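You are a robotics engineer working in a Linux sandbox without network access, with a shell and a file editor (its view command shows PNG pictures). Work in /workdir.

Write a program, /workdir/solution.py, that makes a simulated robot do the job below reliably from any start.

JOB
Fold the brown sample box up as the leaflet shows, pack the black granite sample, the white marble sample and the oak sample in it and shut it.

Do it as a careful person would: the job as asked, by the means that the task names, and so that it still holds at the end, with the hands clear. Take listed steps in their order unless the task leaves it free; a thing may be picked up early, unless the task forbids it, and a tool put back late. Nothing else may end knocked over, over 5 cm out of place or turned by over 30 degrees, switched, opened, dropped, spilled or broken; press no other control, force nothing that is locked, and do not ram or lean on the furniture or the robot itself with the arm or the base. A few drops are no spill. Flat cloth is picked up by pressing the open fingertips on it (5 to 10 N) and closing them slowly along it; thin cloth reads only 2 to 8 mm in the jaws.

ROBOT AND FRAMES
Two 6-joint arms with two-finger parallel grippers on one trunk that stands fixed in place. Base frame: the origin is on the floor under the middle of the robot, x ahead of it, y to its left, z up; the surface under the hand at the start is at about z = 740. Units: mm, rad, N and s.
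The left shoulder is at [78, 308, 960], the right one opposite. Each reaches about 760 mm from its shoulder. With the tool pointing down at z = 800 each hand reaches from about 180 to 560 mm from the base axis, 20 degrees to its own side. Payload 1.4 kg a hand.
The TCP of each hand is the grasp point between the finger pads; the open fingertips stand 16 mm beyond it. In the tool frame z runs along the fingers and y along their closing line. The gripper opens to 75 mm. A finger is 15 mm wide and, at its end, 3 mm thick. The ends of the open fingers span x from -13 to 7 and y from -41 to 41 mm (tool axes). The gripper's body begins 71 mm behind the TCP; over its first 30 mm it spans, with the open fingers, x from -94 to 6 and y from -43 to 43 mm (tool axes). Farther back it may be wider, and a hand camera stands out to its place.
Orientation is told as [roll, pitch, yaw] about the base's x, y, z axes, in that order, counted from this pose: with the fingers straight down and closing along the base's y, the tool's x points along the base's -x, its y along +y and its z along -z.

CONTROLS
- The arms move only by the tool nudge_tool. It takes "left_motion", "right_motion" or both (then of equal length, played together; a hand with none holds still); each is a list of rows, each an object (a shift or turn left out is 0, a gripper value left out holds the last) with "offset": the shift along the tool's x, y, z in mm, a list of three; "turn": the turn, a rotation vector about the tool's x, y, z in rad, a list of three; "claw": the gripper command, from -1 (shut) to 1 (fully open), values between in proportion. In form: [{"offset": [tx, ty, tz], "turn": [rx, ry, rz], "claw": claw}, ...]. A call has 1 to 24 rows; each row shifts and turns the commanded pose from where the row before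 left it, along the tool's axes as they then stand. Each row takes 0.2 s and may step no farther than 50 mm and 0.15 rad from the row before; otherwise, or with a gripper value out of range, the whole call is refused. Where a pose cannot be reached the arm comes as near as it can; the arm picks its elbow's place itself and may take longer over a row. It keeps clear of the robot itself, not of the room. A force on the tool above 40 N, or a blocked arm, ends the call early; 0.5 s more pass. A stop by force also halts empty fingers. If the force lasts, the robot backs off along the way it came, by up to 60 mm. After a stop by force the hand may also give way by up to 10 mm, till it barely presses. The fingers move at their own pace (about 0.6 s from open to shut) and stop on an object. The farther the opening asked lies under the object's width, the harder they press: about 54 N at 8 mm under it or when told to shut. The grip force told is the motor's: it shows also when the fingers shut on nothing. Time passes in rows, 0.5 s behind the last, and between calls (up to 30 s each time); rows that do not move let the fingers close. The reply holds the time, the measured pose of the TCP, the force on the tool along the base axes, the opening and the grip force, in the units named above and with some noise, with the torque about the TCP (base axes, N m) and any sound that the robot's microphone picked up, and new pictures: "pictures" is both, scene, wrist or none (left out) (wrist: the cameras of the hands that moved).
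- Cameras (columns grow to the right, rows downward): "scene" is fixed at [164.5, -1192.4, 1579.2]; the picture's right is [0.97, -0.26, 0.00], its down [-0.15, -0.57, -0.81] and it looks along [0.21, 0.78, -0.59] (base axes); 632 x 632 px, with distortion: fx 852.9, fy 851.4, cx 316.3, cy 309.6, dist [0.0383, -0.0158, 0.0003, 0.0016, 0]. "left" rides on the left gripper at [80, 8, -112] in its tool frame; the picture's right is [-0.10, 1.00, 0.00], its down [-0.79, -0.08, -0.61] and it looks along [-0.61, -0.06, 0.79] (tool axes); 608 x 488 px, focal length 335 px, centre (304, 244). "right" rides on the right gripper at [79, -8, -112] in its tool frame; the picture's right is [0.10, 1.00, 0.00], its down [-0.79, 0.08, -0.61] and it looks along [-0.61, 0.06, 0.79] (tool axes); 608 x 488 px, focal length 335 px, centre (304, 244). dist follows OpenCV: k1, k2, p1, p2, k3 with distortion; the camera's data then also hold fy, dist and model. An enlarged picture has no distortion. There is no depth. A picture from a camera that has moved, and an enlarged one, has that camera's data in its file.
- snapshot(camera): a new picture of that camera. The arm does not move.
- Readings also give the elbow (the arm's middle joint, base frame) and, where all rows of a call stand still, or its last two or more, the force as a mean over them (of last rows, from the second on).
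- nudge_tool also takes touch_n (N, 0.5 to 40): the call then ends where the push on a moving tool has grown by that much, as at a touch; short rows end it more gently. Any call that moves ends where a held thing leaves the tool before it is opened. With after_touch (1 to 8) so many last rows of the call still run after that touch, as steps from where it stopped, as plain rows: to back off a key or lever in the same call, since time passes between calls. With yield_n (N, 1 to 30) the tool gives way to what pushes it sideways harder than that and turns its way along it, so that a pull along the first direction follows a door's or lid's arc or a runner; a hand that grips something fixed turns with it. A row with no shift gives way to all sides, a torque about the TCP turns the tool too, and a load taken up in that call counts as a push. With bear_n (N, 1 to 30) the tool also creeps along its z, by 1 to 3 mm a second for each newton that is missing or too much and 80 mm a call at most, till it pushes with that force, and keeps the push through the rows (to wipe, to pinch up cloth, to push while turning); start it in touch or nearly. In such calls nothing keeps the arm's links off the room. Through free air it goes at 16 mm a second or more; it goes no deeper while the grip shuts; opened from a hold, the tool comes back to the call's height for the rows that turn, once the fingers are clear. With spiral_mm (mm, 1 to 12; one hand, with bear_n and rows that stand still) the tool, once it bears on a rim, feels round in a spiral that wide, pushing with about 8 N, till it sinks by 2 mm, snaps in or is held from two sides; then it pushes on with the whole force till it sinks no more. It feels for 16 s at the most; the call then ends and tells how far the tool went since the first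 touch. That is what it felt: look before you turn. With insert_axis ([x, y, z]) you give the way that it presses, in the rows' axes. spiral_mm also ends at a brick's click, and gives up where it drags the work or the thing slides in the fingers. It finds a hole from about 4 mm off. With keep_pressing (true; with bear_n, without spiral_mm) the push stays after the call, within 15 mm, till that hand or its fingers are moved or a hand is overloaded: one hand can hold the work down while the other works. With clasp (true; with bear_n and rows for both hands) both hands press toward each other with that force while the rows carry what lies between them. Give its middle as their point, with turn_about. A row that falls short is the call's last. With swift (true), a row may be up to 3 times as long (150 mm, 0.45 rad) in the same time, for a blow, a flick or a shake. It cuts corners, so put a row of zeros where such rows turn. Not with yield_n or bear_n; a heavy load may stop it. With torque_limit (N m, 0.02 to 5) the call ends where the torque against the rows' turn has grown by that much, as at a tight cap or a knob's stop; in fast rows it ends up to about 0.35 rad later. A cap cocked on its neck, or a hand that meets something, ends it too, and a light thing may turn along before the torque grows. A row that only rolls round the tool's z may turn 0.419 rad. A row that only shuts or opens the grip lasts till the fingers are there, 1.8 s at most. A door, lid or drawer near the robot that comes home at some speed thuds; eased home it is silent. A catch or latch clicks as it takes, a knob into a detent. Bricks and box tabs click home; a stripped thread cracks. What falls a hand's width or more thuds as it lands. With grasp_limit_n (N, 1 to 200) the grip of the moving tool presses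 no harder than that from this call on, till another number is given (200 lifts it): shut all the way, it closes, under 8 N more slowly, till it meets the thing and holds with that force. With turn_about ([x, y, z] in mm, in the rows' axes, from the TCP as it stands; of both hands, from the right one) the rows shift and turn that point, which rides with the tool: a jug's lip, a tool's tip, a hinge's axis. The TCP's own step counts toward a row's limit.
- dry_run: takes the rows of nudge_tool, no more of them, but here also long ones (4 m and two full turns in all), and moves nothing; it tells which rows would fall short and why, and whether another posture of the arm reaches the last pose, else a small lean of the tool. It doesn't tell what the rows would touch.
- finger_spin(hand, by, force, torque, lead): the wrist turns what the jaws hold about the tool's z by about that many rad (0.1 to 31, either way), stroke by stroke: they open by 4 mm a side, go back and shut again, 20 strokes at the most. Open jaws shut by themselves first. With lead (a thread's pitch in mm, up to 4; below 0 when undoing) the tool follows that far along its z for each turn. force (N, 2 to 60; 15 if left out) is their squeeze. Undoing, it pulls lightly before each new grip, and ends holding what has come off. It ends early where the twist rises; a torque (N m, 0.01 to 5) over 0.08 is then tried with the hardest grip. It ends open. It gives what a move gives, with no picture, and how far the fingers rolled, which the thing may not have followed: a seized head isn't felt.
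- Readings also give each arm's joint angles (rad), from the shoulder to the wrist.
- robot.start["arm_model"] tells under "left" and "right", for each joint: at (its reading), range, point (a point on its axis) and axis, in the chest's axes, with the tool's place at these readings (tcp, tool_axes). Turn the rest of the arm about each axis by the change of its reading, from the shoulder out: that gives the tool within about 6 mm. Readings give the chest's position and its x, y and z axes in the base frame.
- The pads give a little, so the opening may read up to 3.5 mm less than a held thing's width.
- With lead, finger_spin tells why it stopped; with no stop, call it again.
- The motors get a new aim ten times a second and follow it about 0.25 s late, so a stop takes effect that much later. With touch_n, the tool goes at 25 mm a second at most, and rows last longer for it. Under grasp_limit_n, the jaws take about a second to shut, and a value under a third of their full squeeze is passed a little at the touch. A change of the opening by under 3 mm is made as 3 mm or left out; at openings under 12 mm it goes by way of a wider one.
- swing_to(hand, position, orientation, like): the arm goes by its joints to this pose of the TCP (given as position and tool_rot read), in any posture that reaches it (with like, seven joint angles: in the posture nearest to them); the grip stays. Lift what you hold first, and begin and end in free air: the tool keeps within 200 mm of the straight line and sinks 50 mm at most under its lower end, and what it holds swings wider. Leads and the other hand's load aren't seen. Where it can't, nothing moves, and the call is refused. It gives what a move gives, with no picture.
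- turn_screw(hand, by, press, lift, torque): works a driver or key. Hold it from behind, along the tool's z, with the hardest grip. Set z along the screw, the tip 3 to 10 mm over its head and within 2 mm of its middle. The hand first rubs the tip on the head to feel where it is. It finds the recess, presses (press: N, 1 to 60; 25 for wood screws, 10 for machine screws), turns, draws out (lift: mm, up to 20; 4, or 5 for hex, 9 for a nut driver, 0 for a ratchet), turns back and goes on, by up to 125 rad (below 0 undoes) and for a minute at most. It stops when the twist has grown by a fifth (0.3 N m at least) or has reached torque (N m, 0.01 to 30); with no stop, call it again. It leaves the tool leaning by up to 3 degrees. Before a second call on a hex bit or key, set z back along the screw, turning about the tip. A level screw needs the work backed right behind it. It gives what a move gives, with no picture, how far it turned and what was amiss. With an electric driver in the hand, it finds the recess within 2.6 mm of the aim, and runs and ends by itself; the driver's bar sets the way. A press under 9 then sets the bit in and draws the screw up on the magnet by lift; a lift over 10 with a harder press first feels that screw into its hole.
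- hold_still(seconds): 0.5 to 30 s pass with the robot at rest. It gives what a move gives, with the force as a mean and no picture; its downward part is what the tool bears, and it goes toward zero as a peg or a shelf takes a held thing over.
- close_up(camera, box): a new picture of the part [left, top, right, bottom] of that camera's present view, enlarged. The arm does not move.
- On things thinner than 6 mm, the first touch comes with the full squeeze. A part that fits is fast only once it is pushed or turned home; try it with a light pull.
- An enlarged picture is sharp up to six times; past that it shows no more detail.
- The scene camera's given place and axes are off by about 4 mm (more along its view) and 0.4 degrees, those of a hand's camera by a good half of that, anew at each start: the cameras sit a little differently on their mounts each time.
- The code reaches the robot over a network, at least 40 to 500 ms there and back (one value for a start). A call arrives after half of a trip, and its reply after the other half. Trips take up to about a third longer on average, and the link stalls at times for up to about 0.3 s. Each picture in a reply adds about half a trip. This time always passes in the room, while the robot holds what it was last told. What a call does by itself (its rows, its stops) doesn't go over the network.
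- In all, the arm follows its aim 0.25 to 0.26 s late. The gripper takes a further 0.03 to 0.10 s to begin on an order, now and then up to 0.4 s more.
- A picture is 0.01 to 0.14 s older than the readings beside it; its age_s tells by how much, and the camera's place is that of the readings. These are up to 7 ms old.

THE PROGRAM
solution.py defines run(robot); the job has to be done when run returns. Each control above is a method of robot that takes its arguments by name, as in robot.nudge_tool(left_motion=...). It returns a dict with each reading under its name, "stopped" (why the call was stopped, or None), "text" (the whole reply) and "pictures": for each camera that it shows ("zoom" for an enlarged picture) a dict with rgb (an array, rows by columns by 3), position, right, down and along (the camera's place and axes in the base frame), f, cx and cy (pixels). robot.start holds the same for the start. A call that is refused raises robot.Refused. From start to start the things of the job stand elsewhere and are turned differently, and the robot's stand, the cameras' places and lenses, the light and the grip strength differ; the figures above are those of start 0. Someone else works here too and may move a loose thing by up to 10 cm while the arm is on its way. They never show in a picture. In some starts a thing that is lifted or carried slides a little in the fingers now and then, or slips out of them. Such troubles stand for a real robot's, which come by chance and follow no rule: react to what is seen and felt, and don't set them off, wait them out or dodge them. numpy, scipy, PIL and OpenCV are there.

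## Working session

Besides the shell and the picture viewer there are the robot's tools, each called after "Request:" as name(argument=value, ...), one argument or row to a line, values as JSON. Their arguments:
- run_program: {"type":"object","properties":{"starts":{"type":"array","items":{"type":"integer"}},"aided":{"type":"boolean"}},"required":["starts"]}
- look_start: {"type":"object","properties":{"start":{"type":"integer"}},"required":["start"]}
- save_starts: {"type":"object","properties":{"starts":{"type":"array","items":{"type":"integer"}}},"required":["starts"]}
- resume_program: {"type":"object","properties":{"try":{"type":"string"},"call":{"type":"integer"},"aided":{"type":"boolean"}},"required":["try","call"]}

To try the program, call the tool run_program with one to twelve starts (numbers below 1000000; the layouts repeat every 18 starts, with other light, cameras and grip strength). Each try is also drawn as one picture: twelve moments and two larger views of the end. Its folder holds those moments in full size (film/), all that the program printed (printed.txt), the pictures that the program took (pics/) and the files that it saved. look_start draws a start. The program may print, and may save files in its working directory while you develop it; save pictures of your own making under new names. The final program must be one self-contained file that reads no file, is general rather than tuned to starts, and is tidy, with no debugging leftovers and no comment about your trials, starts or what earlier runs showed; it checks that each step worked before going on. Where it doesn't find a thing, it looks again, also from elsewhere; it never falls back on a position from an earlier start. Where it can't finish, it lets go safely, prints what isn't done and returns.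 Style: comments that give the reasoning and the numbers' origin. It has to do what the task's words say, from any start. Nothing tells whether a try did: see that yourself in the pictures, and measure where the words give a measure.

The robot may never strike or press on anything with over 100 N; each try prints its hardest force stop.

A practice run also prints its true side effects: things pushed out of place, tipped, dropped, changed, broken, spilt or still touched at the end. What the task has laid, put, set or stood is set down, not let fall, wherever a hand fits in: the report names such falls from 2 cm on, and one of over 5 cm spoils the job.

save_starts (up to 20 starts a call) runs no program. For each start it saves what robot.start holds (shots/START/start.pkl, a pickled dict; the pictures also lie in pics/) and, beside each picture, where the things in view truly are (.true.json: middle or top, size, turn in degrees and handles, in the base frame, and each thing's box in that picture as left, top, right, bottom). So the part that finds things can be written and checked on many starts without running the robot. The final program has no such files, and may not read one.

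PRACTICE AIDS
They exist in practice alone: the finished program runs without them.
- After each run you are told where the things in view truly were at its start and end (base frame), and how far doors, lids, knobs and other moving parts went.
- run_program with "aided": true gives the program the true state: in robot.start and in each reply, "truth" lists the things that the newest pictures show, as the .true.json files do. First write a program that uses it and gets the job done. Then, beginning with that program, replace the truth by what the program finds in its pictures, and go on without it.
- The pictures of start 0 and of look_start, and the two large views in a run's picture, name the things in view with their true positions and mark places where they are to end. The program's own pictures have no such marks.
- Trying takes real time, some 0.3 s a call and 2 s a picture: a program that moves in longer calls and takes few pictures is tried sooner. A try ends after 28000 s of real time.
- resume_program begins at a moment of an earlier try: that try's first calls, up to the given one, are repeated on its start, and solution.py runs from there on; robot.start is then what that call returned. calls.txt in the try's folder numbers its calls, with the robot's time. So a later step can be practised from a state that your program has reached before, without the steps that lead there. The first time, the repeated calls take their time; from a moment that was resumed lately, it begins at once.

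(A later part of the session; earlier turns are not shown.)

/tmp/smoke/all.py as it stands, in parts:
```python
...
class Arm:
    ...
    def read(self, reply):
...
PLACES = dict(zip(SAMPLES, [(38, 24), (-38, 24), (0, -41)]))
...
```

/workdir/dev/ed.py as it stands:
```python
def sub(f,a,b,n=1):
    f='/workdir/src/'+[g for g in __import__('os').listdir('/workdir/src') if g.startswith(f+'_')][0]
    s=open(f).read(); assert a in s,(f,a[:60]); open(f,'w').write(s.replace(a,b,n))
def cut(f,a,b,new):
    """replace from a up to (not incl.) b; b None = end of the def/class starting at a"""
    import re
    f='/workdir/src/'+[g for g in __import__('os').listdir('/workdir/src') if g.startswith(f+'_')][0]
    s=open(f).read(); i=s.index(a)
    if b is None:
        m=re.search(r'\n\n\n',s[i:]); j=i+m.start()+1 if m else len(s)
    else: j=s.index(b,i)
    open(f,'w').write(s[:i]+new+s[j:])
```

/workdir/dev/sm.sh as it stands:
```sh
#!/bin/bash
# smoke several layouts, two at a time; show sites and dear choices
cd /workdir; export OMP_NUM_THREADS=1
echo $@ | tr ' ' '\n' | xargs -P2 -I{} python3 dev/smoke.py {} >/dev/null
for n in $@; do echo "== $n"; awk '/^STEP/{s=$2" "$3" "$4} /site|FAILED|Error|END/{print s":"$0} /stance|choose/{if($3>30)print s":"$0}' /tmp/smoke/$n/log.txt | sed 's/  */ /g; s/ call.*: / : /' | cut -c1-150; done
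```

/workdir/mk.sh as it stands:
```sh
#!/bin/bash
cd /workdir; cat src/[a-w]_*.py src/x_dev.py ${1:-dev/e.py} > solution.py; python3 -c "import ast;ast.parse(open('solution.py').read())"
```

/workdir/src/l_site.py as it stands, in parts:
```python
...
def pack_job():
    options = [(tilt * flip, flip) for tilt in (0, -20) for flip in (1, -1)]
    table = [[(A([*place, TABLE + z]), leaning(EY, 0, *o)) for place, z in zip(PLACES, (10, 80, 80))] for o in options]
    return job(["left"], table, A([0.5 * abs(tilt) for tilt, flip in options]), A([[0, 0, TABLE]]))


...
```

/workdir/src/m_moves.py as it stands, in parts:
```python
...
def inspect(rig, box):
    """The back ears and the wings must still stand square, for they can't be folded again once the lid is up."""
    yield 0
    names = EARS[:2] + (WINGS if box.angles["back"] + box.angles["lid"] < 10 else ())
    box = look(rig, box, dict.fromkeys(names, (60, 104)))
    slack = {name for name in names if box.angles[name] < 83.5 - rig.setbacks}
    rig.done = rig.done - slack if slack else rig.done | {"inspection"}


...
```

```bash
cd /workdir && python3 - <<'EOF'
exec(open('/workdir/dev/ed.py').read())
sub('l','zip(PLACES, (10','zip(PLACES.values(), (10')
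sub('m','< 83.5 - rig.setbacks','< 82 - rig.setbacks')
EOF
./mk.sh; dev/sm.sh 7 10 | grep -v "stance" | tail -9;  for n in 7 10; do grep -E "^STEP|FAILED|fallen" /tmp/smoke/$n/log.txt | awk '/inspection/{p=1} p' | head -14 | cut -c1-150; done
```

```text
back wall : site [ 249.3 -117.9 30.4] [ 289.3 -107.9 0.4] [138, 43] [10, 10, 10]
back wall : site [ 289.5 -108. 0.5] [ 289.5 -108. 0.5] [43, 43] [10, 10, 10]
lid call 717:END real 85 sim 1362 cpu 85
== 10
far back ear: site [ 382.6 -157.1 -3.7] [ 382.6 -147.1 -13.7] [23, 5] [0, 87, 0]
far front ear: site [ 383.4 -148.1 -13.5] [ 363.4 -158.1 -13.5] [5, 5] [0, 0, 0]
front wall : site [ 363.6 -156.2 -12.9] [ 333.6 -146.2 9.6] [80, 5] [0, 0, 0]
back wall : site [ 336.7 -145.1 9. ] [316.7 -45.1 11.5] [505, 5] [1, 1, 1]
lid call 557:END real 57 sim 1110 cpu 56
STEP inspection call 521 t942 
STEP near back ear call 527 t951 
STEP near back ear call 540 t977 
STEP inspection call 560 t1015 setbacks 1
STEP far wing call 566 t1024 
STEP far wing call 581 t1056 setbacks 1
STEP near wing call 595 t1078 
STEP near wing call 609 t1104 
STEP inspection call 624 t1132 setbacks 2
STEP back wall call 630 t1140 
STEP back wall call 643 t1163 
STEP black sample call 670 t1223 
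STEP white sample call 685 t1250 
STEP oak sample call 700 t1276 
STEP inspection call 465 t876 
STEP back wall call 471 t885 
STEP back wall call 484 t909 
STEP black sample call 512 t974 
STEP white sample call 527 t1000 
STEP oak sample call 542 t1027 
STEP lid call 557 t1052 
```

Request:
run_program(
  starts=[95,97,100,94,104,90,92,93,101,102,103,107],
  aided=true,
)

```text
start 95: the program ran to its end; ended at 1196 s after 643 calls; force stops 0; side effects: ws marble was dropped, not set down; white marble sample was let fall 6 cm into its place; picture: runs/079_start95/film.png
truly, at the start (base frame, mm): brown sample box middle [288.0, -103.0, 741.0], turned 143.0 degrees; black granite sample middle [411.0, 111.0, 762.0], turned -65.0 degrees; brown sample box inside top [287.0, -104.0, 743.0], turned 143.0 degrees; white marble sample middle [490.0, 143.0, 762.0], turned -72.0 degrees; oak sample middle [569.0, 176.0, 762.0], turned -66.0 degrees; sample board middle [490.0, 143.0, 746.0], turned -68.0 degrees; brown sample box right front ear middle [261.0, 52.0, 741.0], turned to -0.0 degrees (shut 90.0, open 0.0); brown sample box inner wall middle [383.0, 24.0, 741.0], turned to 0.0 degrees (shut 90.0, open 0.0); brown sample box right side middle [196.0, -34.0, 741.0], turned to 0.0 degrees (shut 90.0, open 0.0); brown sample box wall top middle [368.0, 3.0, 741.0], turned to -0.0 degrees (shut 90.0, open 0.0); brown sample box front wall middle [351.0, -19.0, 741.0], turned to -0.0 degrees (shut 90.0, open 0.0); brown sample box back wall middle [225.0, -187.0, 741.0], turned to -0.0 degrees (shut 90.0, open 0.0); brown sample box left side middle [380.0, -172.0, 741.0], turned to 0.0 degrees (shut 90.0, open 0.0); brown sample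 box left front ear middle [445.0, -86.0, 741.0], turned to -0.0 degrees (shut 90.0, open 0.0); brown sample box left back ear middle [317.0, -256.0, 741.0], turned to 0.0 degrees (shut 90.0, open 0.0); brown sample box lid middle [165.0, -267.0, 741.0], turned to -0.0 degrees (shut 90.0, open 0.0)
truly, at the end (base frame, mm): brown sample box middle [323.0, -48.0, 741.0], turned -180.0 degrees; black granite sample middle [363.0, -21.0, 753.0], turned 4.0 degrees; brown sample box inside top [323.0, -50.0, 743.0], turned -180.0 degrees; white marble sample middle [421.0, 70.0, 762.0], turned -44.0 degrees; oak sample middle [573.0, 174.0, 762.0], turned -62.0 degrees; brown sample box lid flap middle [324.0, -275.0, 897.0], turned to 48.9 degrees (shut 90.0, open 0.0); brown sample box right lid wing middle [238.0, -211.0, 840.0], turned to 94.4 degrees (shut 90.0, open 0.0); brown sample box lid middle [324.0, -221.0, 825.0], turned to 4.2 degrees (shut 90.0, open 0.0); brown sample box left lid wing middle [410.0, -210.0, 840.0], turned to 93.7 degrees (shut 90.0, open 0.0); brown sample box wall top middle [322.0, 30.0, 788.0], turned to 90.8 degrees (shut 90.0, open 0.0); brown sample box right back ear middle [258.0, -126.0, 765.0], turned to 91.3 degrees (shut 90.0, open 0.0); brown sample box back wall middle [323.0, -148.0, 757.0], turned to 39.9 degrees (shut 90.0, open 0.0); brown sample box left front ear middle [385.0, 31.0, 765.0], turned to 89.6 degrees (shut 90.0, open 0.0); sample board middle [496.0, 137.0, 746.0], turned -64.0 degrees; brown sample box front wall middle [322.0, 34.0, 765.0], turned to 89.4 degrees (shut 90.0, open 0.0); brown sample box inner wall middle [322.0, 27.0, 765.0], turned to 88.3 degrees (shut 90.0, open 0.0)
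truly, parts that move: brown sample box right front ear turns from 90 (shut) to 0 (open) degrees: -0 at the start, -4.2 to 159.2 on the way, 89.6 at the end; brown sample box inner wall turns from 90 (shut) to 0 (open) degrees: 0 at the start, -0.5 to 109.4 on the way, 88.3 at the end; brown sample box right side turns from 90 (shut) to 0 (open) degrees: 0 at the start, 0 to 137.5 on the way, 89.4 at the end; brown sample box wall top turns from 90 (shut) to 0 (open) degrees: -0 at the start, -0.1 to 97.3 on the way, 90.8 at the end; brown sample box front wall turns from 90 (shut) to 0 (open) degrees: -0 at the start, -0 to 91.9 on the way, 89.4 at the end; brown sample box back wall turns from 90 (shut) to 0 (open) degrees: -0 at the start, -1.1 to 40 on the way, 39.9 at the end; brown sample box left side turns from 90 (shut) to 0 (open) degrees: 0 at the start, 0 to 139.4 on the way, 89.4 at the end; brown sample box left front ear turns from 90 (shut) to 0 (open) degrees: -0 at the start, -10.3 to 154.7 on the way, 89.6 at the end
front wall: the move was cut short
white sample: the white sample has slipped out
ERROR error("OpenCV(4.12.0) :-1: error: (-5:Bad argument) in function 'fillConvexPoly'\n> Overload resolution failed:\n>  - Layout of the output array img is incompatible with cv::Mat\n>  - Expected Ptr<cv::UMat> for argument 'img'\n")

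start 97: the program ran to its end; ended at 1259 s after 700 calls; force stops 0; side effects: none; picture: runs/079_start97/film.png
truly, at the start (base frame, mm): brown sample box middle [280.0, -180.0, 741.0], turned 137.0 degrees; black granite sample middle [450.0, 18.0, 762.0], turned 61.0 degrees; brown sample box inside top [279.0, -181.0, 743.0], turned 137.0 degrees; white marble sample middle [378.0, 63.0, 762.0], turned 54.0 degrees; oak sample middle [305.0, 108.0, 762.0], turned 60.0 degrees; brown sample box left side middle [365.0, -258.0, 741.0], turned to -0.0 degrees (shut 90.0, open 0.0); brown sample box left back ear middle [294.0, -335.0, 741.0], turned to 0.0 degrees (shut 90.0, open 0.0); brown sample box back wall middle [209.0, -258.0, 741.0], turned to -0.0 degrees (shut 90.0, open 0.0); brown sample box left front ear middle [438.0, -179.0, 741.0], turned to -0.0 degrees (shut 90.0, open 0.0); brown sample box front wall middle [352.0, -103.0, 741.0], turned to -0.0 degrees (shut 90.0, open 0.0); green plug middle [485.0, 406.0, 758.0], turned 177.0 degrees; brown sample box wall top middle [370.0, -83.0, 741.0], turned to -0.0 degrees (shut 90.0, open 0.0); brown sample box right side middle [195.0, -102.0, 741.0], turned to 0.0 degrees (shut 90.0, open 0.0); brown sample box inner wall middle [388.0, -63.0, 741.0], turned to -0.0 degrees (shut 90.0, open 0.0); brown sample box left lid wing middle [217.0, -405.0, 741.0], turned to 0.0 degrees (shut 90.0, open 0.0); blue plug middle [528.0, 439.0, 758.0], turned 169.0 degrees
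truly, at the end (base frame, mm): brown sample box middle [299.0, -107.0, 741.0], turned -177.0 degrees; brown sample box back wall middle [303.0, -189.0, 765.0], turned to 87.3 degrees (shut 90.0, open 0.0); brown sample box lid middle [299.0, -114.0, 789.0], turned to 92.7 degrees (shut 90.0, open 0.0); brown sample box right lid wing middle [213.0, -115.0, 770.0], turned to 91.3 degrees (shut 90.0, open 0.0); brown sample box right side middle [207.0, -111.0, 765.0], turned to 89.2 degrees (shut 90.0, open 0.0); brown sample box left lid wing middle [387.0, -107.0, 770.0], turned to 87.6 degrees (shut 90.0, open 0.0); brown sample box left side middle [391.0, -103.0, 765.0], turned to 89.2 degrees (shut 90.0, open 0.0); brown sample box lid flap middle [296.0, -37.0, 769.0], turned to 86.9 degrees (shut 90.0, open 0.0); brown sample box wall top middle [296.0, -28.0, 789.0], turned to 85.6 degrees (shut 90.0, open 0.0); brown sample box inner wall middle [296.0, -32.0, 766.0], turned to 93.5 degrees (shut 90.0, open 0.0); sample board middle [378.0, 64.0, 746.0], turned 59.0 degrees; brown sample box front wall middle [295.0, -25.0, 765.0], turned to 89.4 degrees (shut 90.0, open 0.0); box leaflet middle [667.0, -183.0, 873.0], turned -111.0 degrees
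truly, parts that move: brown sample box left side turns from 90 (shut) to 0 (open) degrees: -0 at the start, -0 to 138.9 on the way, 89.2 at the end; brown sample box left back ear turns from 90 (shut) to 0 (open) degrees: 0 at the start, -9.1 to 155.9 on the way, 89.4 at the end; brown sample box back wall turns from 90 (shut) to 0 (open) degrees: -0 at the start, -0.9 to 90.5 on the way, 87.3 at the end; brown sample box left front ear turns from 90 (shut) to 0 (open) degrees: -0 at the start, -9.1 to 152.7 on the way, 89.6 at the end; brown sample box front wall turns from 90 (shut) to 0 (open) degrees: -0 at the start, -0.2 to 91.1 on the way, 89.4 at the end; brown sample box wall top turns from 90 (shut) to 0 (open) degrees: -0 at the start, -0 to 88.8 on the way, 85.6 at the end; brown sample box right side turns from 90 (shut) to 0 (open) degrees: 0 at the start, 0 to 139.9 on the way, 89.2 at the end; brown sample box inner wall turns from 90 (shut) to 0 (open) degrees: -0 at the start, -0.1 to 123 on the way, 93.5 at the end
oak sample: the oak sample has slipped out
DONE

start 100: the program ran to its end; ended at 1322 s after 687 calls; force stops 0; side effects: ws granite was dropped, not set down; black granite sample was let fall 6 cm into its place; picture: runs/079_start100/film.png
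truly, at the start (base frame, mm): brown sample box middle [383.0, -154.0, 741.0], turned 176.0 degrees; black granite sample middle [446.0, 183.0, 762.0], turned 121.0 degrees; brown sample box inside top [383.0, -156.0, 743.0], turned 176.0 degrees; white marble sample middle [371.0, 142.0, 762.0], turned 114.0 degrees; oak sample middle [296.0, 102.0, 762.0], turned 120.0 degrees; brown sample box right front ear middle [276.0, -39.0, 741.0], turned to -0.0 degrees (shut 90.0, open 0.0); brown sample box right side middle [268.0, -146.0, 741.0], turned to 0.0 degrees (shut 90.0, open 0.0); sample board middle [371.0, 142.0, 746.0], turned 118.0 degrees; brown sample box front wall middle [391.0, -49.0, 741.0], turned to -0.0 degrees (shut 90.0, open 0.0); brown sample box wall top middle [393.0, -22.0, 741.0], turned to -0.0 degrees (shut 90.0, open 0.0); brown sample box inner wall middle [395.0, 4.0, 741.0], turned to 0.0 degrees (shut 90.0, open 0.0); brown sample box right back ear middle [261.0, -250.0, 741.0], turned to 0.0 degrees (shut 90.0, open 0.0); brown sample box back wall middle [376.0, -259.0, 741.0], turned to -0.0 degrees (shut 90.0, open 0.0); brown sample box left front ear middle [506.0, -55.0, 741.0], turned to -0.0 degrees (shut 90.0, open 0.0); brown sample box left side middle [498.0, -163.0, 741.0], turned to 0.0 degrees (shut 90.0, open 0.0); brown sample box right lid wing middle [263.0, -355.0, 741.0], turned to 0.0 degrees (shut 90.0, open 0.0)
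truly, at the end (base frame, mm): brown sample box middle [330.0, -72.0, 741.0], turned -174.0 degrees; brown sample box inside top [330.0, -73.0, 743.0], turned -174.0 degrees; brown sample box back wall middle [338.0, -154.0, 765.0], turned to 87.3 degrees (shut 90.0, open 0.0); sample board middle [371.0, 142.0, 746.0], turned 118.0 degrees; brown sample box lid middle [330.0, -79.0, 788.0], turned to 93.2 degrees (shut 90.0, open 0.0); brown sample box right lid wing middle [243.0, -84.0, 770.0], turned to 89.7 degrees (shut 90.0, open 0.0); brown sample box right side middle [238.0, -81.0, 765.0], turned to 89.3 degrees (shut 90.0, open 0.0); brown sample box left lid wing middle [417.0, -67.0, 770.0], turned to 89.0 degrees (shut 90.0, open 0.0); brown sample box left side middle [421.0, -62.0, 765.0], turned to 89.3 degrees (shut 90.0, open 0.0); brown sample box lid flap middle [323.0, -2.0, 768.0], turned to 86.4 degrees (shut 90.0, open 0.0); brown sample box wall top middle [322.0, 7.0, 788.0], turned to 90.9 degrees (shut 90.0, open 0.0); brown sample box inner wall middle [322.0, 3.0, 765.0], turned to 88.2 degrees (shut 90.0, open 0.0); brown sample box front wall middle [322.0, 10.0, 765.0], turned to 89.4 degrees (shut 90.0, open 0.0)
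truly, parts that move: brown sample box right front ear turns from 90 (shut) to 0 (open) degrees: -0 at the start, -6.9 to 156.1 on the way, 89.6 at the end; brown sample box right side turns from 90 (shut) to 0 (open) degrees: 0 at the start, 0 to 137.8 on the way, 89.3 at the end; brown sample box front wall turns from 90 (shut) to 0 (open) degrees: -0 at the start, -0.1 to 92.1 on the way, 89.4 at the end; brown sample box wall top turns from 90 (shut) to 0 (open) degrees: -0 at the start, -0 to 98 on the way, 90.9 at the end; brown sample box inner wall turns from 90 (shut) to 0 (open) degrees: 0 at the start, -0.1 to 110.9 on the way, 88.2 at the end; brown sample box right back ear turns from 90 (shut) to 0 (open) degrees: 0 at the start, -6.9 to 161.3 on the way, 89.4 at the end; brown sample box back wall turns from 90 (shut) to 0 (open) degrees: -0 at the start, -0.9 to 90.5 on the way, 87.3 at the end; brown sample box left front ear turns from 90 (shut) to 0 (open) degrees: -0 at the start, -1.7 to 156.7 on the way, 89.6 at the end
near side: the move was cut short
black sample: the black sample has slipped out
DONE

start 94: the program ran to its end; ended at 1778 s after 808 calls; force stops 0; side effects: ws granite was dropped, not set down; black granite sample was let fall 6 cm into its place; white marble sample was let fall 4 cm into its place; picture: runs/079_start94/film.png
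truly, at the start (base frame, mm): brown sample box middle [430.0, -36.0, 741.0], turned 163.0 degrees; black granite sample middle [463.0, 298.0, 762.0], turned -109.0 degrees; brown sample box inside top [429.0, -37.0, 743.0], turned 163.0 degrees; white marble sample middle [541.0, 266.0, 762.0], turned -116.0 degrees; oak sample middle [620.0, 235.0, 762.0], turned -110.0 degrees; brown sample box right back ear middle [289.0, -103.0, 741.0], turned to 0.0 degrees (shut 90.0, open 0.0); brown sample box right side middle [320.0, -2.0, 741.0], turned to 0.0 degrees (shut 90.0, open 0.0); brown sample box right lid wing middle [269.0, -205.0, 741.0], turned to 0.0 degrees (shut 90.0, open 0.0); brown sample box back wall middle [399.0, -137.0, 741.0], turned to -0.0 degrees (shut 90.0, open 0.0); brown sample box right front ear middle [351.0, 100.0, 741.0], turned to -0.0 degrees (shut 90.0, open 0.0); brown sample box lid middle [370.0, -232.0, 741.0], turned to 0.0 degrees (shut 90.0, open 0.0); brown sample box inner wall middle [476.0, 116.0, 741.0], turned to 0.0 degrees (shut 90.0, open 0.0); brown sample box front wall middle [460.0, 65.0, 741.0], turned to -0.0 degrees (shut 90.0, open 0.0); brown sample box wall top middle [468.0, 91.0, 741.0], turned to -0.0 degrees (shut 90.0, open 0.0); sample board middle [541.0, 266.0, 746.0], turned -112.0 degrees; brown sample box left back ear middle [509.0, -169.0, 741.0], turned to 0.0 degrees (shut 90.0, open 0.0)
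truly, at the end (base frame, mm): brown sample box middle [319.0, -20.0, 741.0], turned -171.0 degrees; black granite sample middle [350.0, 13.0, 753.0], turned -171.0 degrees; brown sample box inside top [320.0, -22.0, 743.0], turned -171.0 degrees; white marble sample middle [543.0, 260.0, 762.0], turned -96.0 degrees; oak sample middle [620.0, 235.0, 762.0], turned -110.0 degrees; brown sample box lid flap middle [354.0, -248.0, 894.0], turned to 49.3 degrees (shut 90.0, open 0.0); brown sample box right lid wing middle [257.0, -196.0, 839.0], turned to 87.5 degrees (shut 90.0, open 0.0); brown sample box lid middle [346.0, -192.0, 823.0], turned to 2.3 degrees (shut 90.0, open 0.0); brown sample box wall top middle [307.0, 58.0, 789.0], turned to 88.9 degrees (shut 90.0, open 0.0); brown sample box front wall middle [307.0, 61.0, 765.0], turned to 89.4 degrees (shut 90.0, open 0.0); brown sample box inner wall middle [308.0, 54.0, 766.0], turned to 90.3 degrees (shut 90.0, open 0.0); brown sample box left lid wing middle [430.0, -169.0, 839.0], turned to 90.0 degrees (shut 90.0, open 0.0); brown sample box right side middle [228.0, -34.0, 765.0], turned to 89.1 degrees (shut 90.0, open 0.0); brown sample box back wall middle [334.0, -119.0, 757.0], turned to 40.1 degrees (shut 90.0, open 0.0); brown sample box right back ear middle [266.0, -106.0, 765.0], turned to 93.8 degrees (shut 90.0, open 0.0); brown sample box left side middle [410.0, -6.0, 765.0], turned to 89.4 degrees (shut 90.0, open 0.0)
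truly, parts that move: brown sample box right back ear turns from 90 (shut) to 0 (open) degrees: 0 at the start, -1.4 to 167 on the way, 93.8 at the end; brown sample box right side turns from 90 (shut) to 0 (open) degrees: 0 at the start, 0 to 135 on the way, 89.1 at the end; brown sample box right lid wing turns from 90 (shut) to 0 (open) degrees: 0 at the start, 0 to 147.9 on the way, 87.5 at the end; brown sample box back wall turns from 90 (shut) to 0 (open) degrees: -0 at the start, -1.1 to 40.4 on the way, 40.1 at the end; brown sample box right front ear turns from 90 (shut) to 0 (open) degrees: -0 at the start, -1.4 to 162.6 on the way, 89.6 at the end; brown sample box lid turns from 90 (shut) to 0 (open) degrees: 0 at the start, -0.3 to 15.1 on the way, 2.3 at the end; brown sample box inner wall turns from 90 (shut) to 0 (open) degrees: 0 at the start, -1.2 to 108.9 on the way, 90.3 at the end; brown sample box front wall turns from 90 (shut) to 0 (open) degrees: -0 at the start, -0.1 to 91.7 on the way, 89.4 at the end
upright far side: the move was cut short
black sample: the black sample has slipped out
white sample: the white sample has slipped out
ERROR error("OpenCV(4.12.0) :-1: error: (-5:Bad argument) in function 'fillConvexPoly'\n> Overload resolution failed:\n>  - Layout of the output array img is incompatible with cv::Mat\n>  - Expected Ptr<cv::UMat> for argument 'img'\n")

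start 104: the program ran to its end; ended at 1364 s after 726 calls; force stops 0; side effects: none; picture: runs/079_start104/film.png
truly, at the start (base frame, mm): brown sample box middle [505.0, -66.0, 741.0], turned 168.0 degrees; black granite sample middle [432.0, 176.0, 762.0], turned -80.0 degrees; brown sample box inside top [505.0, -68.0, 743.0], turned 168.0 degrees; white marble sample middle [516.0, 187.0, 762.0], turned -87.0 degrees; oak sample middle [601.0, 198.0, 762.0], turned -81.0 degrees; brown sample box right side middle [392.0, -42.0, 741.0], turned to 0.0 degrees (shut 90.0, open 0.0); brown sample box right back ear middle [371.0, -145.0, 741.0], turned to 0.0 degrees (shut 90.0, open 0.0); brown sample box right front ear middle [415.0, 63.0, 741.0], turned to -0.0 degrees (shut 90.0, open 0.0); brown sample box right lid wing middle [359.0, -248.0, 741.0], turned to 0.0 degrees (shut 90.0, open 0.0); brown sample box back wall middle [483.0, -169.0, 741.0], turned to -0.0 degrees (shut 90.0, open 0.0); brown sample box front wall middle [527.0, 37.0, 741.0], turned to -0.0 degrees (shut 90.0, open 0.0); brown sample box lid middle [463.0, -267.0, 741.0], turned to 0.0 degrees (shut 90.0, open 0.0); green plug middle [553.0, 554.0, 758.0], turned -173.0 degrees; brown sample box wall top middle [532.0, 63.0, 741.0], turned to -0.0 degrees (shut 90.0, open 0.0); brown sample box inner wall middle [538.0, 89.0, 741.0], turned to 0.0 degrees (shut 90.0, open 0.0); blue plug middle [590.0, 594.0, 758.0], turned 179.0 degrees
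truly, at the end (base frame, mm): brown sample box wall top middle [378.0, 104.0, 789.0], turned to 90.5 degrees (shut 90.0, open 0.0); brown sample box front wall middle [378.0, 107.0, 765.0], turned to 89.4 degrees (shut 90.0, open 0.0); brown sample box inner wall middle [378.0, 100.0, 765.0], turned to 88.6 degrees (shut 90.0, open 0.0); brown sample box lid flap middle [379.0, 95.0, 764.0], turned to 85.1 degrees (shut 90.0, open 0.0); sample board middle [516.0, 187.0, 746.0], turned -83.0 degrees; green plug middle [553.0, 554.0, 758.0], turned -173.0 degrees; brown sample box back wall middle [385.0, -57.0, 765.0], turned to 87.4 degrees (shut 90.0, open 0.0); brown sample box right side middle [290.0, 22.0, 765.0], turned to 89.5 degrees (shut 90.0, open 0.0); brown sample box right lid wing middle [295.0, 17.0, 768.0], turned to 89.9 degrees (shut 90.0, open 0.0); brown sample box lid middle [382.0, 18.0, 786.0], turned to 94.5 degrees (shut 90.0, open 0.0); blue plug middle [590.0, 594.0, 758.0], turned 179.0 degrees; brown sample box left side middle [473.0, 29.0, 765.0], turned to 89.5 degrees (shut 90.0, open 0.0); brown sample box left lid wing middle [469.0, 24.0, 768.0], turned to 88.8 degrees (shut 90.0, open 0.0)
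truly, parts that move: brown sample box right side turns from 90 (shut) to 0 (open) degrees: 0 at the start, 0 to 137.6 on the way, 89.5 at the end; brown sample box right back ear turns from 90 (shut) to 0 (open) degrees: 0 at the start, -6.4 to 158.6 on the way, 89.4 at the end; brown sample box right front ear turns from 90 (shut) to 0 (open) degrees: -0 at the start, -6.4 to 162.6 on the way, 89.6 at the end; brown sample box right lid wing turns from 90 (shut) to 0 (open) degrees: 0 at the start, 0 to 152.9 on the way, 89.9 at the end; brown sample box back wall turns from 90 (shut) to 0 (open) degrees: -0 at the start, -0.6 to 90.5 on the way, 87.4 at the end; brown sample box front wall turns from 90 (shut) to 0 (open) degrees: -0 at the start, -0.1 to 91.7 on the way, 89.4 at the end; brown sample box lid turns from 90 (shut) to 0 (open) degrees: 0 at the start, -0.3 to 94.5 on the way, 94.5 at the end; brown sample box wall top turns from 90 (shut) to 0 (open) degrees: -0 at the start, -0 to 92.5 on the way, 90.5 at the end
DONE

start 90: the program ran to its end; ended at 1261 s after 652 calls; force stops 0; side effects: none; picture: runs/079_start90/film.png
truly, at the start (base frame, mm): brown sample box middle [433.0, -248.0, 741.0], turned 149.0 degrees; black granite sample middle [403.0, 73.0, 762.0], turned -69.0 degrees; brown sample box inside top [432.0, -249.0, 743.0], turned 149.0 degrees; white marble sample middle [484.0, 100.0, 762.0], turned -76.0 degrees; oak sample middle [564.0, 126.0, 762.0], turned -70.0 degrees; brown sample box right side middle [334.0, -189.0, 741.0], turned to 0.0 degrees (shut 90.0, open 0.0); brown sample box right front ear middle [389.0, -97.0, 741.0], turned to -0.0 degrees (shut 90.0, open 0.0); green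 plug middle [552.0, 470.0, 758.0], turned -175.0 degrees; brown sample box right back ear middle [281.0, -279.0, 741.0], turned to 0.0 degrees (shut 90.0, open 0.0); blue plug middle [591.0, 509.0, 758.0], turned 177.0 degrees; brown sample box front wall middle [487.0, -157.0, 741.0], turned to -0.0 degrees (shut 90.0, open 0.0); brown sample box back wall middle [379.0, -338.0, 741.0], turned to -0.0 degrees (shut 90.0, open 0.0); brown sample box wall top middle [501.0, -134.0, 741.0], turned to -0.0 degrees (shut 90.0, open 0.0); brown sample box inner wall middle [514.0, -111.0, 741.0], turned to -0.0 degrees (shut 90.0, open 0.0); brown sample box right lid wing middle [236.0, -373.0, 741.0], turned to 0.0 degrees (shut 90.0, open 0.0); brown sample box lid middle [328.0, -424.0, 741.0], turned to -0.0 degrees (shut 90.0, open 0.0)
truly, at the end (base frame, mm): brown sample box middle [356.0, -74.0, 741.0], turned -178.0 degrees; black granite sample middle [394.0, -46.0, 753.0], turned 3.0 degrees; brown sample box inside top [356.0, -76.0, 743.0], turned -178.0 degrees; white marble sample middle [301.0, -78.0, 753.0], turned -107.0 degrees; oak sample middle [565.0, 127.0, 762.0], turned -70.0 degrees; brown sample box wall top middle [353.0, 5.0, 789.0], turned to 90.5 degrees (shut 90.0, open 0.0); brown sample box front wall middle [353.0, 8.0, 765.0], turned to 89.4 degrees (shut 90.0, open 0.0); brown sample box lid flap middle [363.0, -305.0, 896.0], turned to 40.8 degrees (shut 90.0, open 0.0); brown sample box inner wall middle [353.0, 1.0, 765.0], turned to 88.6 degrees (shut 90.0, open 0.0); sample board middle [484.0, 101.0, 746.0], turned -72.0 degrees; brown sample box right lid wing middle [275.0, -240.0, 839.0], turned to 94.1 degrees (shut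 90.0, open 0.0); brown sample box lid middle [361.0, -247.0, 824.0], turned to 3.5 degrees (shut 90.0, open 0.0); brown sample box left side middle [447.0, -71.0, 765.0], turned to 89.2 degrees (shut 90.0, open 0.0); brown sample box right side middle [264.0, -77.0, 765.0], turned to 89.1 degrees (shut 90.0, open 0.0); brown sample box left lid wing middle [447.0, -234.0, 839.0], turned to 92.5 degrees (shut 90.0, open 0.0); brown sample box left back ear middle [424.0, -152.0, 765.0], turned to 85.1 degrees (shut 90.0, open 0.0)
truly, parts that move: brown sample box right side turns from 90 (shut) to 0 (open) degrees: 0 at the start, 0 to 134.5 on the way, 89.1 at the end; brown sample box right front ear turns from 90 (shut) to 0 (open) degrees: -0 at the start, -0.7 to 151.6 on the way, 89.6 at the end; brown sample box right back ear turns from 90 (shut) to 0 (open) degrees: 0 at the start, -0.7 to 159.1 on the way, 89.2 at the end; brown sample box front wall turns from 90 (shut) to 0 (open) degrees: -0 at the start, -0.1 to 92.8 on the way, 89.4 at the end; brown sample box back wall turns from 90 (shut) to 0 (open) degrees: -0 at the start, -1.2 to 40.2 on the way, 39.8 at the end; brown sample box wall top turns from 90 (shut) to 0 (open) degrees: -0 at the start, -0 to 97.2 on the way, 90.5 at the end; brown sample box inner wall turns from 90 (shut) to 0 (open) degrees: -0 at the start, -0.2 to 109.4 on the way, 88.6 at the end; brown sample box right lid wing turns from 90 (shut) to 0 (open) degrees: 0 at the start, 0 to 158.3 on the way, 94.1 at the end
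front wall: the inner wall rests on an ear
white sample: the white sample has slipped out
ERROR error("OpenCV(4.12.0) :-1: error: (-5:Bad argument) in function 'fillConvexPoly'\n> Overload resolution failed:\n>  - Layout of the output array img is incompatible with cv::Mat\n>  - Expected Ptr<cv::UMat> for argument 'img'\n")

start 92: the program ran to its end; ended at 1104 s after 573 calls; force stops 0; side effects: ws marble was dropped, not set down; white marble sample was let fall 6 cm into its place; picture: runs/079_start92/film.png
truly, at the start (base frame, mm): brown sample box middle [307.0, -81.0, 741.0], turned -176.0 degrees; black granite sample middle [512.0, 237.0, 762.0], turned 99.0 degrees; brown sample box inside top [307.0, -83.0, 743.0], turned -176.0 degrees; white marble sample middle [428.0, 228.0, 762.0], turned 92.0 degrees; oak sample middle [343.0, 220.0, 762.0], turned 98.0 degrees; sample board middle [428.0, 228.0, 746.0], turned 96.0 degrees; brown sample box back wall middle [313.0, -186.0, 741.0], turned to -0.0 degrees (shut 90.0, open 0.0); brown sample box left side middle [422.0, -74.0, 741.0], turned to 0.0 degrees (shut 90.0, open 0.0); brown sample box front wall middle [300.0, 24.0, 741.0], turned to -0.0 degrees (shut 90.0, open 0.0); brown sample box right side middle [192.0, -89.0, 741.0], turned to 0.0 degrees (shut 90.0, open 0.0); brown sample box left back ear middle [428.0, -179.0, 741.0], turned to 0.0 degrees (shut 90.0, open 0.0); brown sample box inner wall middle [297.0, 77.0, 741.0], turned to 0.0 degrees (shut 90.0, open 0.0); brown sample box wall top middle [298.0, 51.0, 741.0], turned to -0.0 degrees (shut 90.0, open 0.0); brown sample box right back ear middle [198.0, -193.0, 741.0], turned to 0.0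 degrees (shut 90.0, open 0.0); brown sample box left front ear middle [415.0, 33.0, 741.0], turned to -0.0 degrees (shut 90.0, open 0.0); brown sample box right front ear middle [185.0, 19.0, 741.0], turned to -0.0 degrees (shut 90.0, open 0.0)
truly, at the end (base frame, mm): brown sample box middle [327.0, -36.0, 741.0], turned -170.0 degrees; black granite sample middle [364.0, -6.0, 753.0], turned 8.0 degrees; brown sample box inside top [328.0, -38.0, 743.0], turned -170.0 degrees; white marble sample middle [335.0, 78.0, 765.0], turned 5.0 degrees; oak sample middle [343.0, 220.0, 762.0], turned 98.0 degrees; brown sample box lid flap middle [365.0, -259.0, 897.0], turned to 49.3 degrees (shut 90.0, open 0.0); brown sample box right lid wing middle [270.0, -211.0, 840.0], turned to 95.0 degrees (shut 90.0, open 0.0); brown sample box lid middle [356.0, -206.0, 825.0], turned to 3.9 degrees (shut 90.0, open 0.0); sample board middle [428.0, 228.0, 746.0], turned 96.0 degrees; brown sample box wall top middle [314.0, 41.0, 788.0], turned to 90.8 degrees (shut 90.0, open 0.0); brown sample box front wall middle [314.0, 45.0, 765.0], turned to 89.4 degrees (shut 90.0, open 0.0); brown sample box inner wall middle [315.0, 38.0, 765.0], turned to 88.4 degrees (shut 90.0, open 0.0); brown sample box left lid wing middle [438.0, -182.0, 840.0], turned to 98.2 degrees (shut 90.0, open 0.0); brown sample box left side middle [418.0, -21.0, 765.0], turned to 89.4 degrees (shut 90.0, open 0.0); brown sample box right back ear middle [276.0, -123.0, 765.0], turned to 91.6 degrees (shut 90.0, open 0.0); brown sample box back wall middle [344.0, -134.0, 757.0], turned to 40.1 degrees (shut 90.0, open 0.0)
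truly, parts that move: brown sample box back wall turns from 90 (shut) to 0 (open) degrees: -0 at the start, -1 to 40.2 on the way, 40.1 at the end; brown sample box left side turns from 90 (shut) to 0 (open) degrees: 0 at the start, 0 to 140 on the way, 89.4 at the end; brown sample box front wall turns from 90 (shut) to 0 (open) degrees: -0 at the start, -1.1 to 91.8 on the way, 89.4 at the end; brown sample box right side turns from 90 (shut) to 0 (open) degrees: 0 at the start, 0 to 137.9 on the way, 89.3 at the end; brown sample box left back ear turns from 90 (shut) to 0 (open) degrees: 0 at the start, -11.6 to 155.1 on the way, 86.9 at the end; brown sample box inner wall turns from 90 (shut) to 0 (open) degrees: 0 at the start, -0.3 to 109.7 on the way, 88.4 at the end; brown sample box wall top turns from 90 (shut) to 0 (open) degrees: -0 at the start, -0 to 90.9 on the way, 90.8 at the end; brown sample box right back ear turns from 90 (shut) to 0 (open) degrees: 0 at the start, -7 to 163.6 on the way, 91.6 at the end
front wall: the inner wall rests on an ear
white sample: the white sample has slipped out
ERROR error("OpenCV(4.12.0) :-1: error: (-5:Bad argument) in function 'fillConvexPoly'\n> Overload resolution failed:\n>  - Layout of the output array img is incompatible with cv::Mat\n>  - Expected Ptr<cv::UMat> for argument 'img'\n")

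start 93: the program ran to its end; ended at 1705 s after 866 calls; force stops 0; side effects: ws marble was dropped, not set down; white marble sample was let fall 7 cm into its place; picture: runs/079_start93/film.png
truly, at the start (base frame, mm): brown sample box middle [347.0, 3.0, 741.0], turned 169.0 degrees; black granite sample middle [553.0, 326.0, 762.0], turned 106.0 degrees; brown sample box inside top [347.0, 1.0, 743.0], turned 169.0 degrees; white marble sample middle [470.0, 307.0, 762.0], turned 99.0 degrees; oak sample middle [388.0, 287.0, 762.0], turned 105.0 degrees; brown sample box right side middle [234.0, 25.0, 741.0], turned to 0.0 degrees (shut 90.0, open 0.0); brown sample box right front ear middle [255.0, 130.0, 741.0], turned to -0.0 degrees (shut 90.0, open 0.0); brown sample box right back ear middle [215.0, -78.0, 741.0], turned to 0.0 degrees (shut 90.0, open 0.0); brown sample box front wall middle [367.0, 107.0, 741.0], turned to -0.0 degrees (shut 90.0, open 0.0); brown sample box back wall middle [327.0, -100.0, 741.0], turned to -0.0 degrees (shut 90.0, open 0.0); brown sample box wall top middle [372.0, 133.0, 741.0], turned to -0.0 degrees (shut 90.0, open 0.0); brown sample box inner wall middle [377.0, 159.0, 741.0], turned to 0.0 degrees (shut 90.0, open 0.0); brown sample box left side middle [460.0, -19.0, 741.0], turned to 0.0 degrees (shut 90.0, open 0.0); brown sample box right lid wing middle [205.0, -182.0, 741.0], turned to 0.0 degrees (shut 90.0, open 0.0); brown sample box lid middle [308.0, -198.0, 741.0], turned to 0.0 degrees (shut 90.0, open 0.0); brown sample box left front ear middle [481.0, 87.0, 741.0], turned to -0.0 degrees (shut 90.0, open 0.0)
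truly, at the end (base frame, mm): brown sample box middle [313.0, -41.0, 741.0], turned -172.0 degrees; black granite sample middle [349.0, -11.0, 753.0], turned 8.0 degrees; brown sample box inside top [314.0, -43.0, 743.0], turned -172.0 degrees; white marble sample middle [269.0, -18.0, 753.0], turned 34.0 degrees; oak sample middle [388.0, 287.0, 762.0], turned 105.0 degrees; brown sample box lid flap middle [346.0, -269.0, 894.0], turned to 48.9 degrees (shut 90.0, open 0.0); brown sample box lid middle [338.0, -214.0, 823.0], turned to 2.4 degrees (shut 90.0, open 0.0); brown sample box right lid wing middle [250.0, -216.0, 839.0], turned to 88.9 degrees (shut 90.0, open 0.0); brown sample box wall top middle [302.0, 36.0, 789.0], turned to 89.4 degrees (shut 90.0, open 0.0); brown sample box left lid wing middle [423.0, -192.0, 839.0], turned to 90.5 degrees (shut 90.0, open 0.0); brown sample box front wall middle [302.0, 40.0, 765.0], turned to 89.4 degrees (shut 90.0, open 0.0); brown sample box inner wall middle [303.0, 32.0, 765.0], turned to 89.7 degrees (shut 90.0, open 0.0); brown sample box right front ear middle [240.0, 27.0, 765.0], turned to 89.6 degrees (shut 90.0, open 0.0); brown sample box left side middle [404.0, -28.0, 765.0], turned to 89.4 degrees (shut 90.0, open 0.0); brown sample box back wall middle [328.0, -140.0, 757.0], turned to 40.0 degrees (shut 90.0, open 0.0); brown sample box right back ear middle [260.0, -127.0, 765.0], turned to 92.0 degrees (shut 90.0, open 0.0)
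truly, parts that move: brown sample box right side turns from 90 (shut) to 0 (open) degrees: 0 at the start, 0 to 138.6 on the way, 89.2 at the end; brown sample box right front ear turns from 90 (shut) to 0 (open) degrees: -0 at the start, -7.1 to 159.3 on the way, 89.6 at the end; brown sample box right back ear turns from 90 (shut) to 0 (open) degrees: 0 at the start, -7.1 to 164.1 on the way, 92 at the end; brown sample box front wall turns from 90 (shut) to 0 (open) degrees: -0 at the start, -0.1 to 92.2 on the way, 89.4 at the end; brown sample box back wall turns from 90 (shut) to 0 (open) degrees: -0 at the start, -1.1 to 90.6 on the way, 40 at the end; brown sample box wall top turns from 90 (shut) to 0 (open) degrees: -0 at the start, -0 to 89.5 on the way, 89.4 at the end; brown sample box inner wall turns from 90 (shut) to 0 (open) degrees: 0 at the start, 0 to 109 on the way, 89.7 at the end; brown sample box left side turns from 90 (shut) to 0 (open) degrees: 0 at the start, 0 to 139.6 on the way, 89.4 at the end
near side: the move was cut short
white sample: the white sample has slipped out
ERROR error("OpenCV(4.12.0) :-1: error: (-5:Bad argument) in function 'fillConvexPoly'\n> Overload resolution failed:\n>  - Layout of the output array img is incompatible with cv::Mat\n>  - Expected Ptr<cv::UMat> for argument 'img'\n")

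start 101: the program ran to its end; ended at 1592 s after 752 calls; force stops 0; side effects: ws marble was dropped, not set down; white marble sample was let fall 5 cm into its place; picture: runs/079_start101/film.png
truly, at the start (base frame, mm): brown sample box middle [393.0, -106.0, 741.0], turned 155.0 degrees; black granite sample middle [568.0, 302.0, 762.0], turned 129.0 degrees; brown sample box inside top [392.0, -107.0, 743.0], turned 155.0 degrees; white marble sample middle [499.0, 251.0, 762.0], turned 122.0 degrees; oak sample middle [431.0, 201.0, 762.0], turned 128.0 degrees; brown sample box right side middle [288.0, -57.0, 741.0], turned to 0.0 degrees (shut 90.0, open 0.0); brown sample box right back ear middle [244.0, -152.0, 741.0], turned to 0.0 degrees (shut 90.0, open 0.0); brown sample box right front ear middle [333.0, 40.0, 741.0], turned to -0.0 degrees (shut 90.0, open 0.0); brown sample box back wall middle [348.0, -201.0, 741.0], turned to -0.0 degrees (shut 90.0, open 0.0); brown sample box front wall middle [437.0, -10.0, 741.0], turned to -0.0 degrees (shut 90.0, open 0.0); brown sample box wall top middle [448.0, 14.0, 741.0], turned to -0.0 degrees (shut 90.0, open 0.0); sample board middle [499.0, 251.0, 746.0], turned 126.0 degrees; brown sample box right lid wing middle [210.0, -251.0, 741.0], turned to 0.0 degrees (shut 90.0, open 0.0); brown sample box inner wall middle [459.0, 38.0, 741.0], turned to 0.0 degrees (shut 90.0, open 0.0); brown sample box lid middle [307.0, -292.0, 741.0], turned to -0.0 degrees (shut 90.0, open 0.0); brown sample box left side middle [497.0, -154.0, 741.0], turned to 0.0 degrees (shut 90.0, open 0.0)
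truly, at the end (base frame, mm): brown sample box middle [319.0, -36.0, 741.0], turned -176.0 degrees; black granite sample middle [361.0, -10.0, 753.0], turned -176.0 degrees; brown sample box inside top [319.0, -38.0, 743.0], turned -176.0 degrees; white marble sample middle [298.0, -3.0, 763.0], turned 170.0 degrees; oak sample middle [431.0, 201.0, 762.0], turned 128.0 degrees; brown sample box lid flap middle [335.0, -262.0, 897.0], turned to 49.8 degrees (shut 90.0, open 0.0); brown sample box right lid wing middle [243.0, -205.0, 840.0], turned to 86.6 degrees (shut 90.0, open 0.0); brown sample box lid middle [331.0, -209.0, 825.0], turned to 4.7 degrees (shut 90.0, open 0.0); brown sample box left lid wing middle [417.0, -192.0, 840.0], turned to 89.5 degrees (shut 90.0, open 0.0); brown sample box wall top middle [313.0, 42.0, 788.0], turned to 90.9 degrees (shut 90.0, open 0.0); brown sample box front wall middle [313.0, 45.0, 765.0], turned to 89.4 degrees (shut 90.0, open 0.0); brown sample box inner wall middle [314.0, 38.0, 765.0], turned to 88.2 degrees (shut 90.0, open 0.0); brown sample box back wall middle [326.0, -136.0, 757.0], turned to 39.5 degrees (shut 90.0, open 0.0); brown sample box right back ear middle [259.0, -119.0, 765.0], turned to 89.8 degrees (shut 90.0, open 0.0); brown sample box right side middle [227.0, -43.0, 765.0], turned to 89.3 degrees (shut 90.0, open 0.0); brown sample box left back ear middle [390.0, -110.0, 765.0], turned to 88.7 degrees (shut 90.0, open 0.0)
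truly, parts that move: brown sample box right side turns from 90 (shut) to 0 (open) degrees: 0 at the start, 0 to 135.2 on the way, 89.3 at the end; brown sample box right back ear turns from 90 (shut) to 0 (open) degrees: 0 at the start, -1.9 to 159.6 on the way, 89.8 at the end; brown sample box right front ear turns from 90 (shut) to 0 (open) degrees: -0 at the start, -1.9 to 158.2 on the way, 89.6 at the end; brown sample box back wall turns from 90 (shut) to 0 (open) degrees: -0 at the start, -0.6 to 40.3 on the way, 39.5 at the end; brown sample box front wall turns from 90 (shut) to 0 (open) degrees: -0 at the start, -0.1 to 92.1 on the way, 89.4 at the end; brown sample box wall top turns from 90 (shut) to 0 (open) degrees: -0 at the start, -0 to 96.5 on the way, 90.9 at the end; brown sample box right lid wing turns from 90 (shut) to 0 (open) degrees: 0 at the start, 0 to 154.3 on the way, 86.6 at the end; brown sample box inner wall turns from 90 (shut) to 0 (open) degrees: 0 at the start, -1.1 to 109.1 on the way, 88.2 at the end
front wall: the inner wall rests on an ear
front wall: the inner wall rests on an ear
white sample: the white sample has slipped out
ERROR error("OpenCV(4.12.0) :-1: error: (-5:Bad argument) in function 'fillConvexPoly'\n> Overload resolution failed:\n>  - Layout of the output array img is incompatible with cv::Mat\n>  - Expected Ptr<cv::UMat> for argument 'img'\n")

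start 102: the program ran to its end; ended at 1313 s after 589 calls; force stops 0; side effects: ws marble was dropped, not set down; white marble sample was let fall 6 cm into its place; picture: runs/079_start102/film.png
truly, at the start (base frame, mm): brown sample box middle [350.0, -50.0, 741.0], turned 139.0 degrees; black granite sample middle [443.0, 251.0, 762.0], turned -131.0 degrees; brown sample box inside top [349.0, -51.0, 743.0], turned 139.0 degrees; white marble sample middle [504.0, 193.0, 762.0], turned -138.0 degrees; oak sample middle [566.0, 134.0, 762.0], turned -132.0 degrees; brown sample box back wall middle [282.0, -129.0, 741.0], turned to -0.0 degrees (shut 90.0, open 0.0); brown sample box left back ear middle [369.0, -204.0, 741.0], turned to 0.0 degrees (shut 90.0, open 0.0); brown sample box left side middle [438.0, -125.0, 741.0], turned to 0.0 degrees (shut 90.0, open 0.0); brown sample box right back ear middle [195.0, -54.0, 741.0], turned to 0.0 degrees (shut 90.0, open 0.0); brown sample box lid middle [216.0, -205.0, 741.0], turned to -0.0 degrees (shut 90.0, open 0.0); brown sample box right side middle [263.0, 26.0, 741.0], turned to 0.0 degrees (shut 90.0, open 0.0); brown sample box left lid wing middle [294.0, -276.0, 741.0], turned to 0.0 degrees (shut 90.0, open 0.0); brown sample box front wall middle [419.0, 30.0, 741.0], turned to -0.0 degrees (shut 90.0, open 0.0); brown sample box right lid wing middle [135.0, -139.0, 741.0], turned to 0.0 degrees (shut 90.0, open 0.0); brown sample box wall top middle [437.0, 50.0, 741.0], turned to -0.0 degrees (shut 90.0, open 0.0); brown sample box left front ear middle [508.0, -44.0, 741.0], turned to -0.0 degrees (shut 90.0, open 0.0)
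truly, at the end (base frame, mm): brown sample box middle [336.0, -23.0, 741.0], turned -168.0 degrees; black granite sample middle [367.0, 9.0, 753.0], turned -168.0 degrees; brown sample box inside top [336.0, -24.0, 743.0], turned -168.0 degrees; white marble sample middle [293.0, -9.0, 753.0], turned -168.0 degrees; oak sample middle [566.0, 134.0, 762.0], turned -132.0 degrees; brown sample box lid flap middle [383.0, -248.0, 894.0], turned to 49.3 degrees (shut 90.0, open 0.0); brown sample box right lid wing middle [285.0, -201.0, 839.0], turned to 94.2 degrees (shut 90.0, open 0.0); brown sample box lid middle [371.0, -193.0, 823.0], turned to 2.1 degrees (shut 90.0, open 0.0); brown sample box left lid wing middle [453.0, -166.0, 839.0], turned to 94.3 degrees (shut 90.0, open 0.0); brown sample box wall top middle [320.0, 54.0, 789.0], turned to 90.1 degrees (shut 90.0, open 0.0); brown sample box front wall middle [319.0, 58.0, 765.0], turned to 89.4 degrees (shut 90.0, open 0.0); brown sample box right back ear middle [288.0, -112.0, 765.0], turned to 91.9 degrees (shut 90.0, open 0.0); brown sample box back wall middle [356.0, -120.0, 757.0], turned to 40.1 degrees (shut 90.0, open 0.0); brown sample box inner wall middle [321.0, 51.0, 765.0], turned to 89.0 degrees (shut 90.0, open 0.0); brown sample box left back ear middle [416.0, -87.0, 765.0], turned to 87.5 degrees (shut 90.0, open 0.0); sample board middle [504.0, 193.0, 746.0], turned -134.0 degrees
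truly, parts that move: brown sample box back wall turns from 90 (shut) to 0 (open) degrees: -0 at the start, -0.9 to 40.2 on the way, 40.1 at the end; brown sample box left back ear turns from 90 (shut) to 0 (open) degrees: 0 at the start, -0.3 to 155.3 on the way, 87.5 at the end; brown sample box left side turns from 90 (shut) to 0 (open) degrees: 0 at the start, 0 to 134.3 on the way, 89.3 at the end; brown sample box right back ear turns from 90 (shut) to 0 (open) degrees: 0 at the start, -11.9 to 163.3 on the way, 91.9 at the end; brown sample box lid turns from 90 (shut) to 0 (open) degrees: -0 at the start, -0.3 to 14.8 on the way, 2.1 at the end; brown sample box right side turns from 90 (shut) to 0 (open) degrees: 0 at the start, 0 to 140.2 on the way, 89.3 at the end; brown sample box left lid wing turns from 90 (shut) to 0 (open) degrees: 0 at the start, 0 to 163.4 on the way, 94.3 at the end; brown sample box front wall turns from 90 (shut) to 0 (open) degrees: -0 at the start, -0.1 to 91.5 on the way, 89.4 at the end
white sample: the white sample has slipped out
ERROR error("OpenCV(4.12.0) :-1: error: (-5:Bad argument) in function 'fillConvexPoly'\n> Overload resolution failed:\n>  - Layout of the output array img is incompatible with cv::Mat\n>  - Expected Ptr<cv::UMat> for argument 'img'\n")

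start 103: the program ran to its end; ended at 1292 s after 681 calls; force stops 0; side effects: black granite sample was let fall 4 cm into its place; picture: runs/079_start103/film.png
truly, at the start (base frame, mm): brown sample box middle [374.0, -187.0, 741.0], turned -164.0 degrees; black granite sample middle [281.0, 143.0, 762.0], turned -47.0 degrees; brown sample box inside top [374.0, -188.0, 743.0], turned -164.0 degrees; white marble sample middle [346.0, 197.0, 762.0], turned -54.0 degrees; oak sample middle [411.0, 251.0, 762.0], turned -48.0 degrees; sample board middle [346.0, 197.0, 746.0], turned -50.0 degrees; brown sample box front wall middle [345.0, -85.0, 741.0], turned to -0.0 degrees (shut 90.0, open 0.0); brown sample box wall top middle [337.0, -60.0, 741.0], turned to -0.0 degrees (shut 90.0, open 0.0); brown sample box right front ear middle [233.0, -115.0, 741.0], turned to -0.0 degrees (shut 90.0, open 0.0); brown sample box inner wall middle [330.0, -34.0, 741.0], turned to 0.0 degrees (shut 90.0, open 0.0); brown sample box right side middle [263.0, -218.0, 741.0], turned to 0.0 degrees (shut 90.0, open 0.0); brown sample box left front ear middle [455.0, -52.0, 741.0], turned to -0.0 degrees (shut 90.0, open 0.0); brown sample box left side middle [484.0, -155.0, 741.0], turned to 0.0 degrees (shut 90.0, open 0.0); brown sample box back wall middle [402.0, -288.0, 741.0], turned to -0.0 degrees (shut 90.0, open 0.0); brown sample box right back ear middle [292.0, -319.0, 741.0], turned to 0.0 degrees (shut 90.0, open 0.0); brown sample box left back ear middle [513.0, -256.0, 741.0], turned to 0.0 degrees (shut 90.0, open 0.0)
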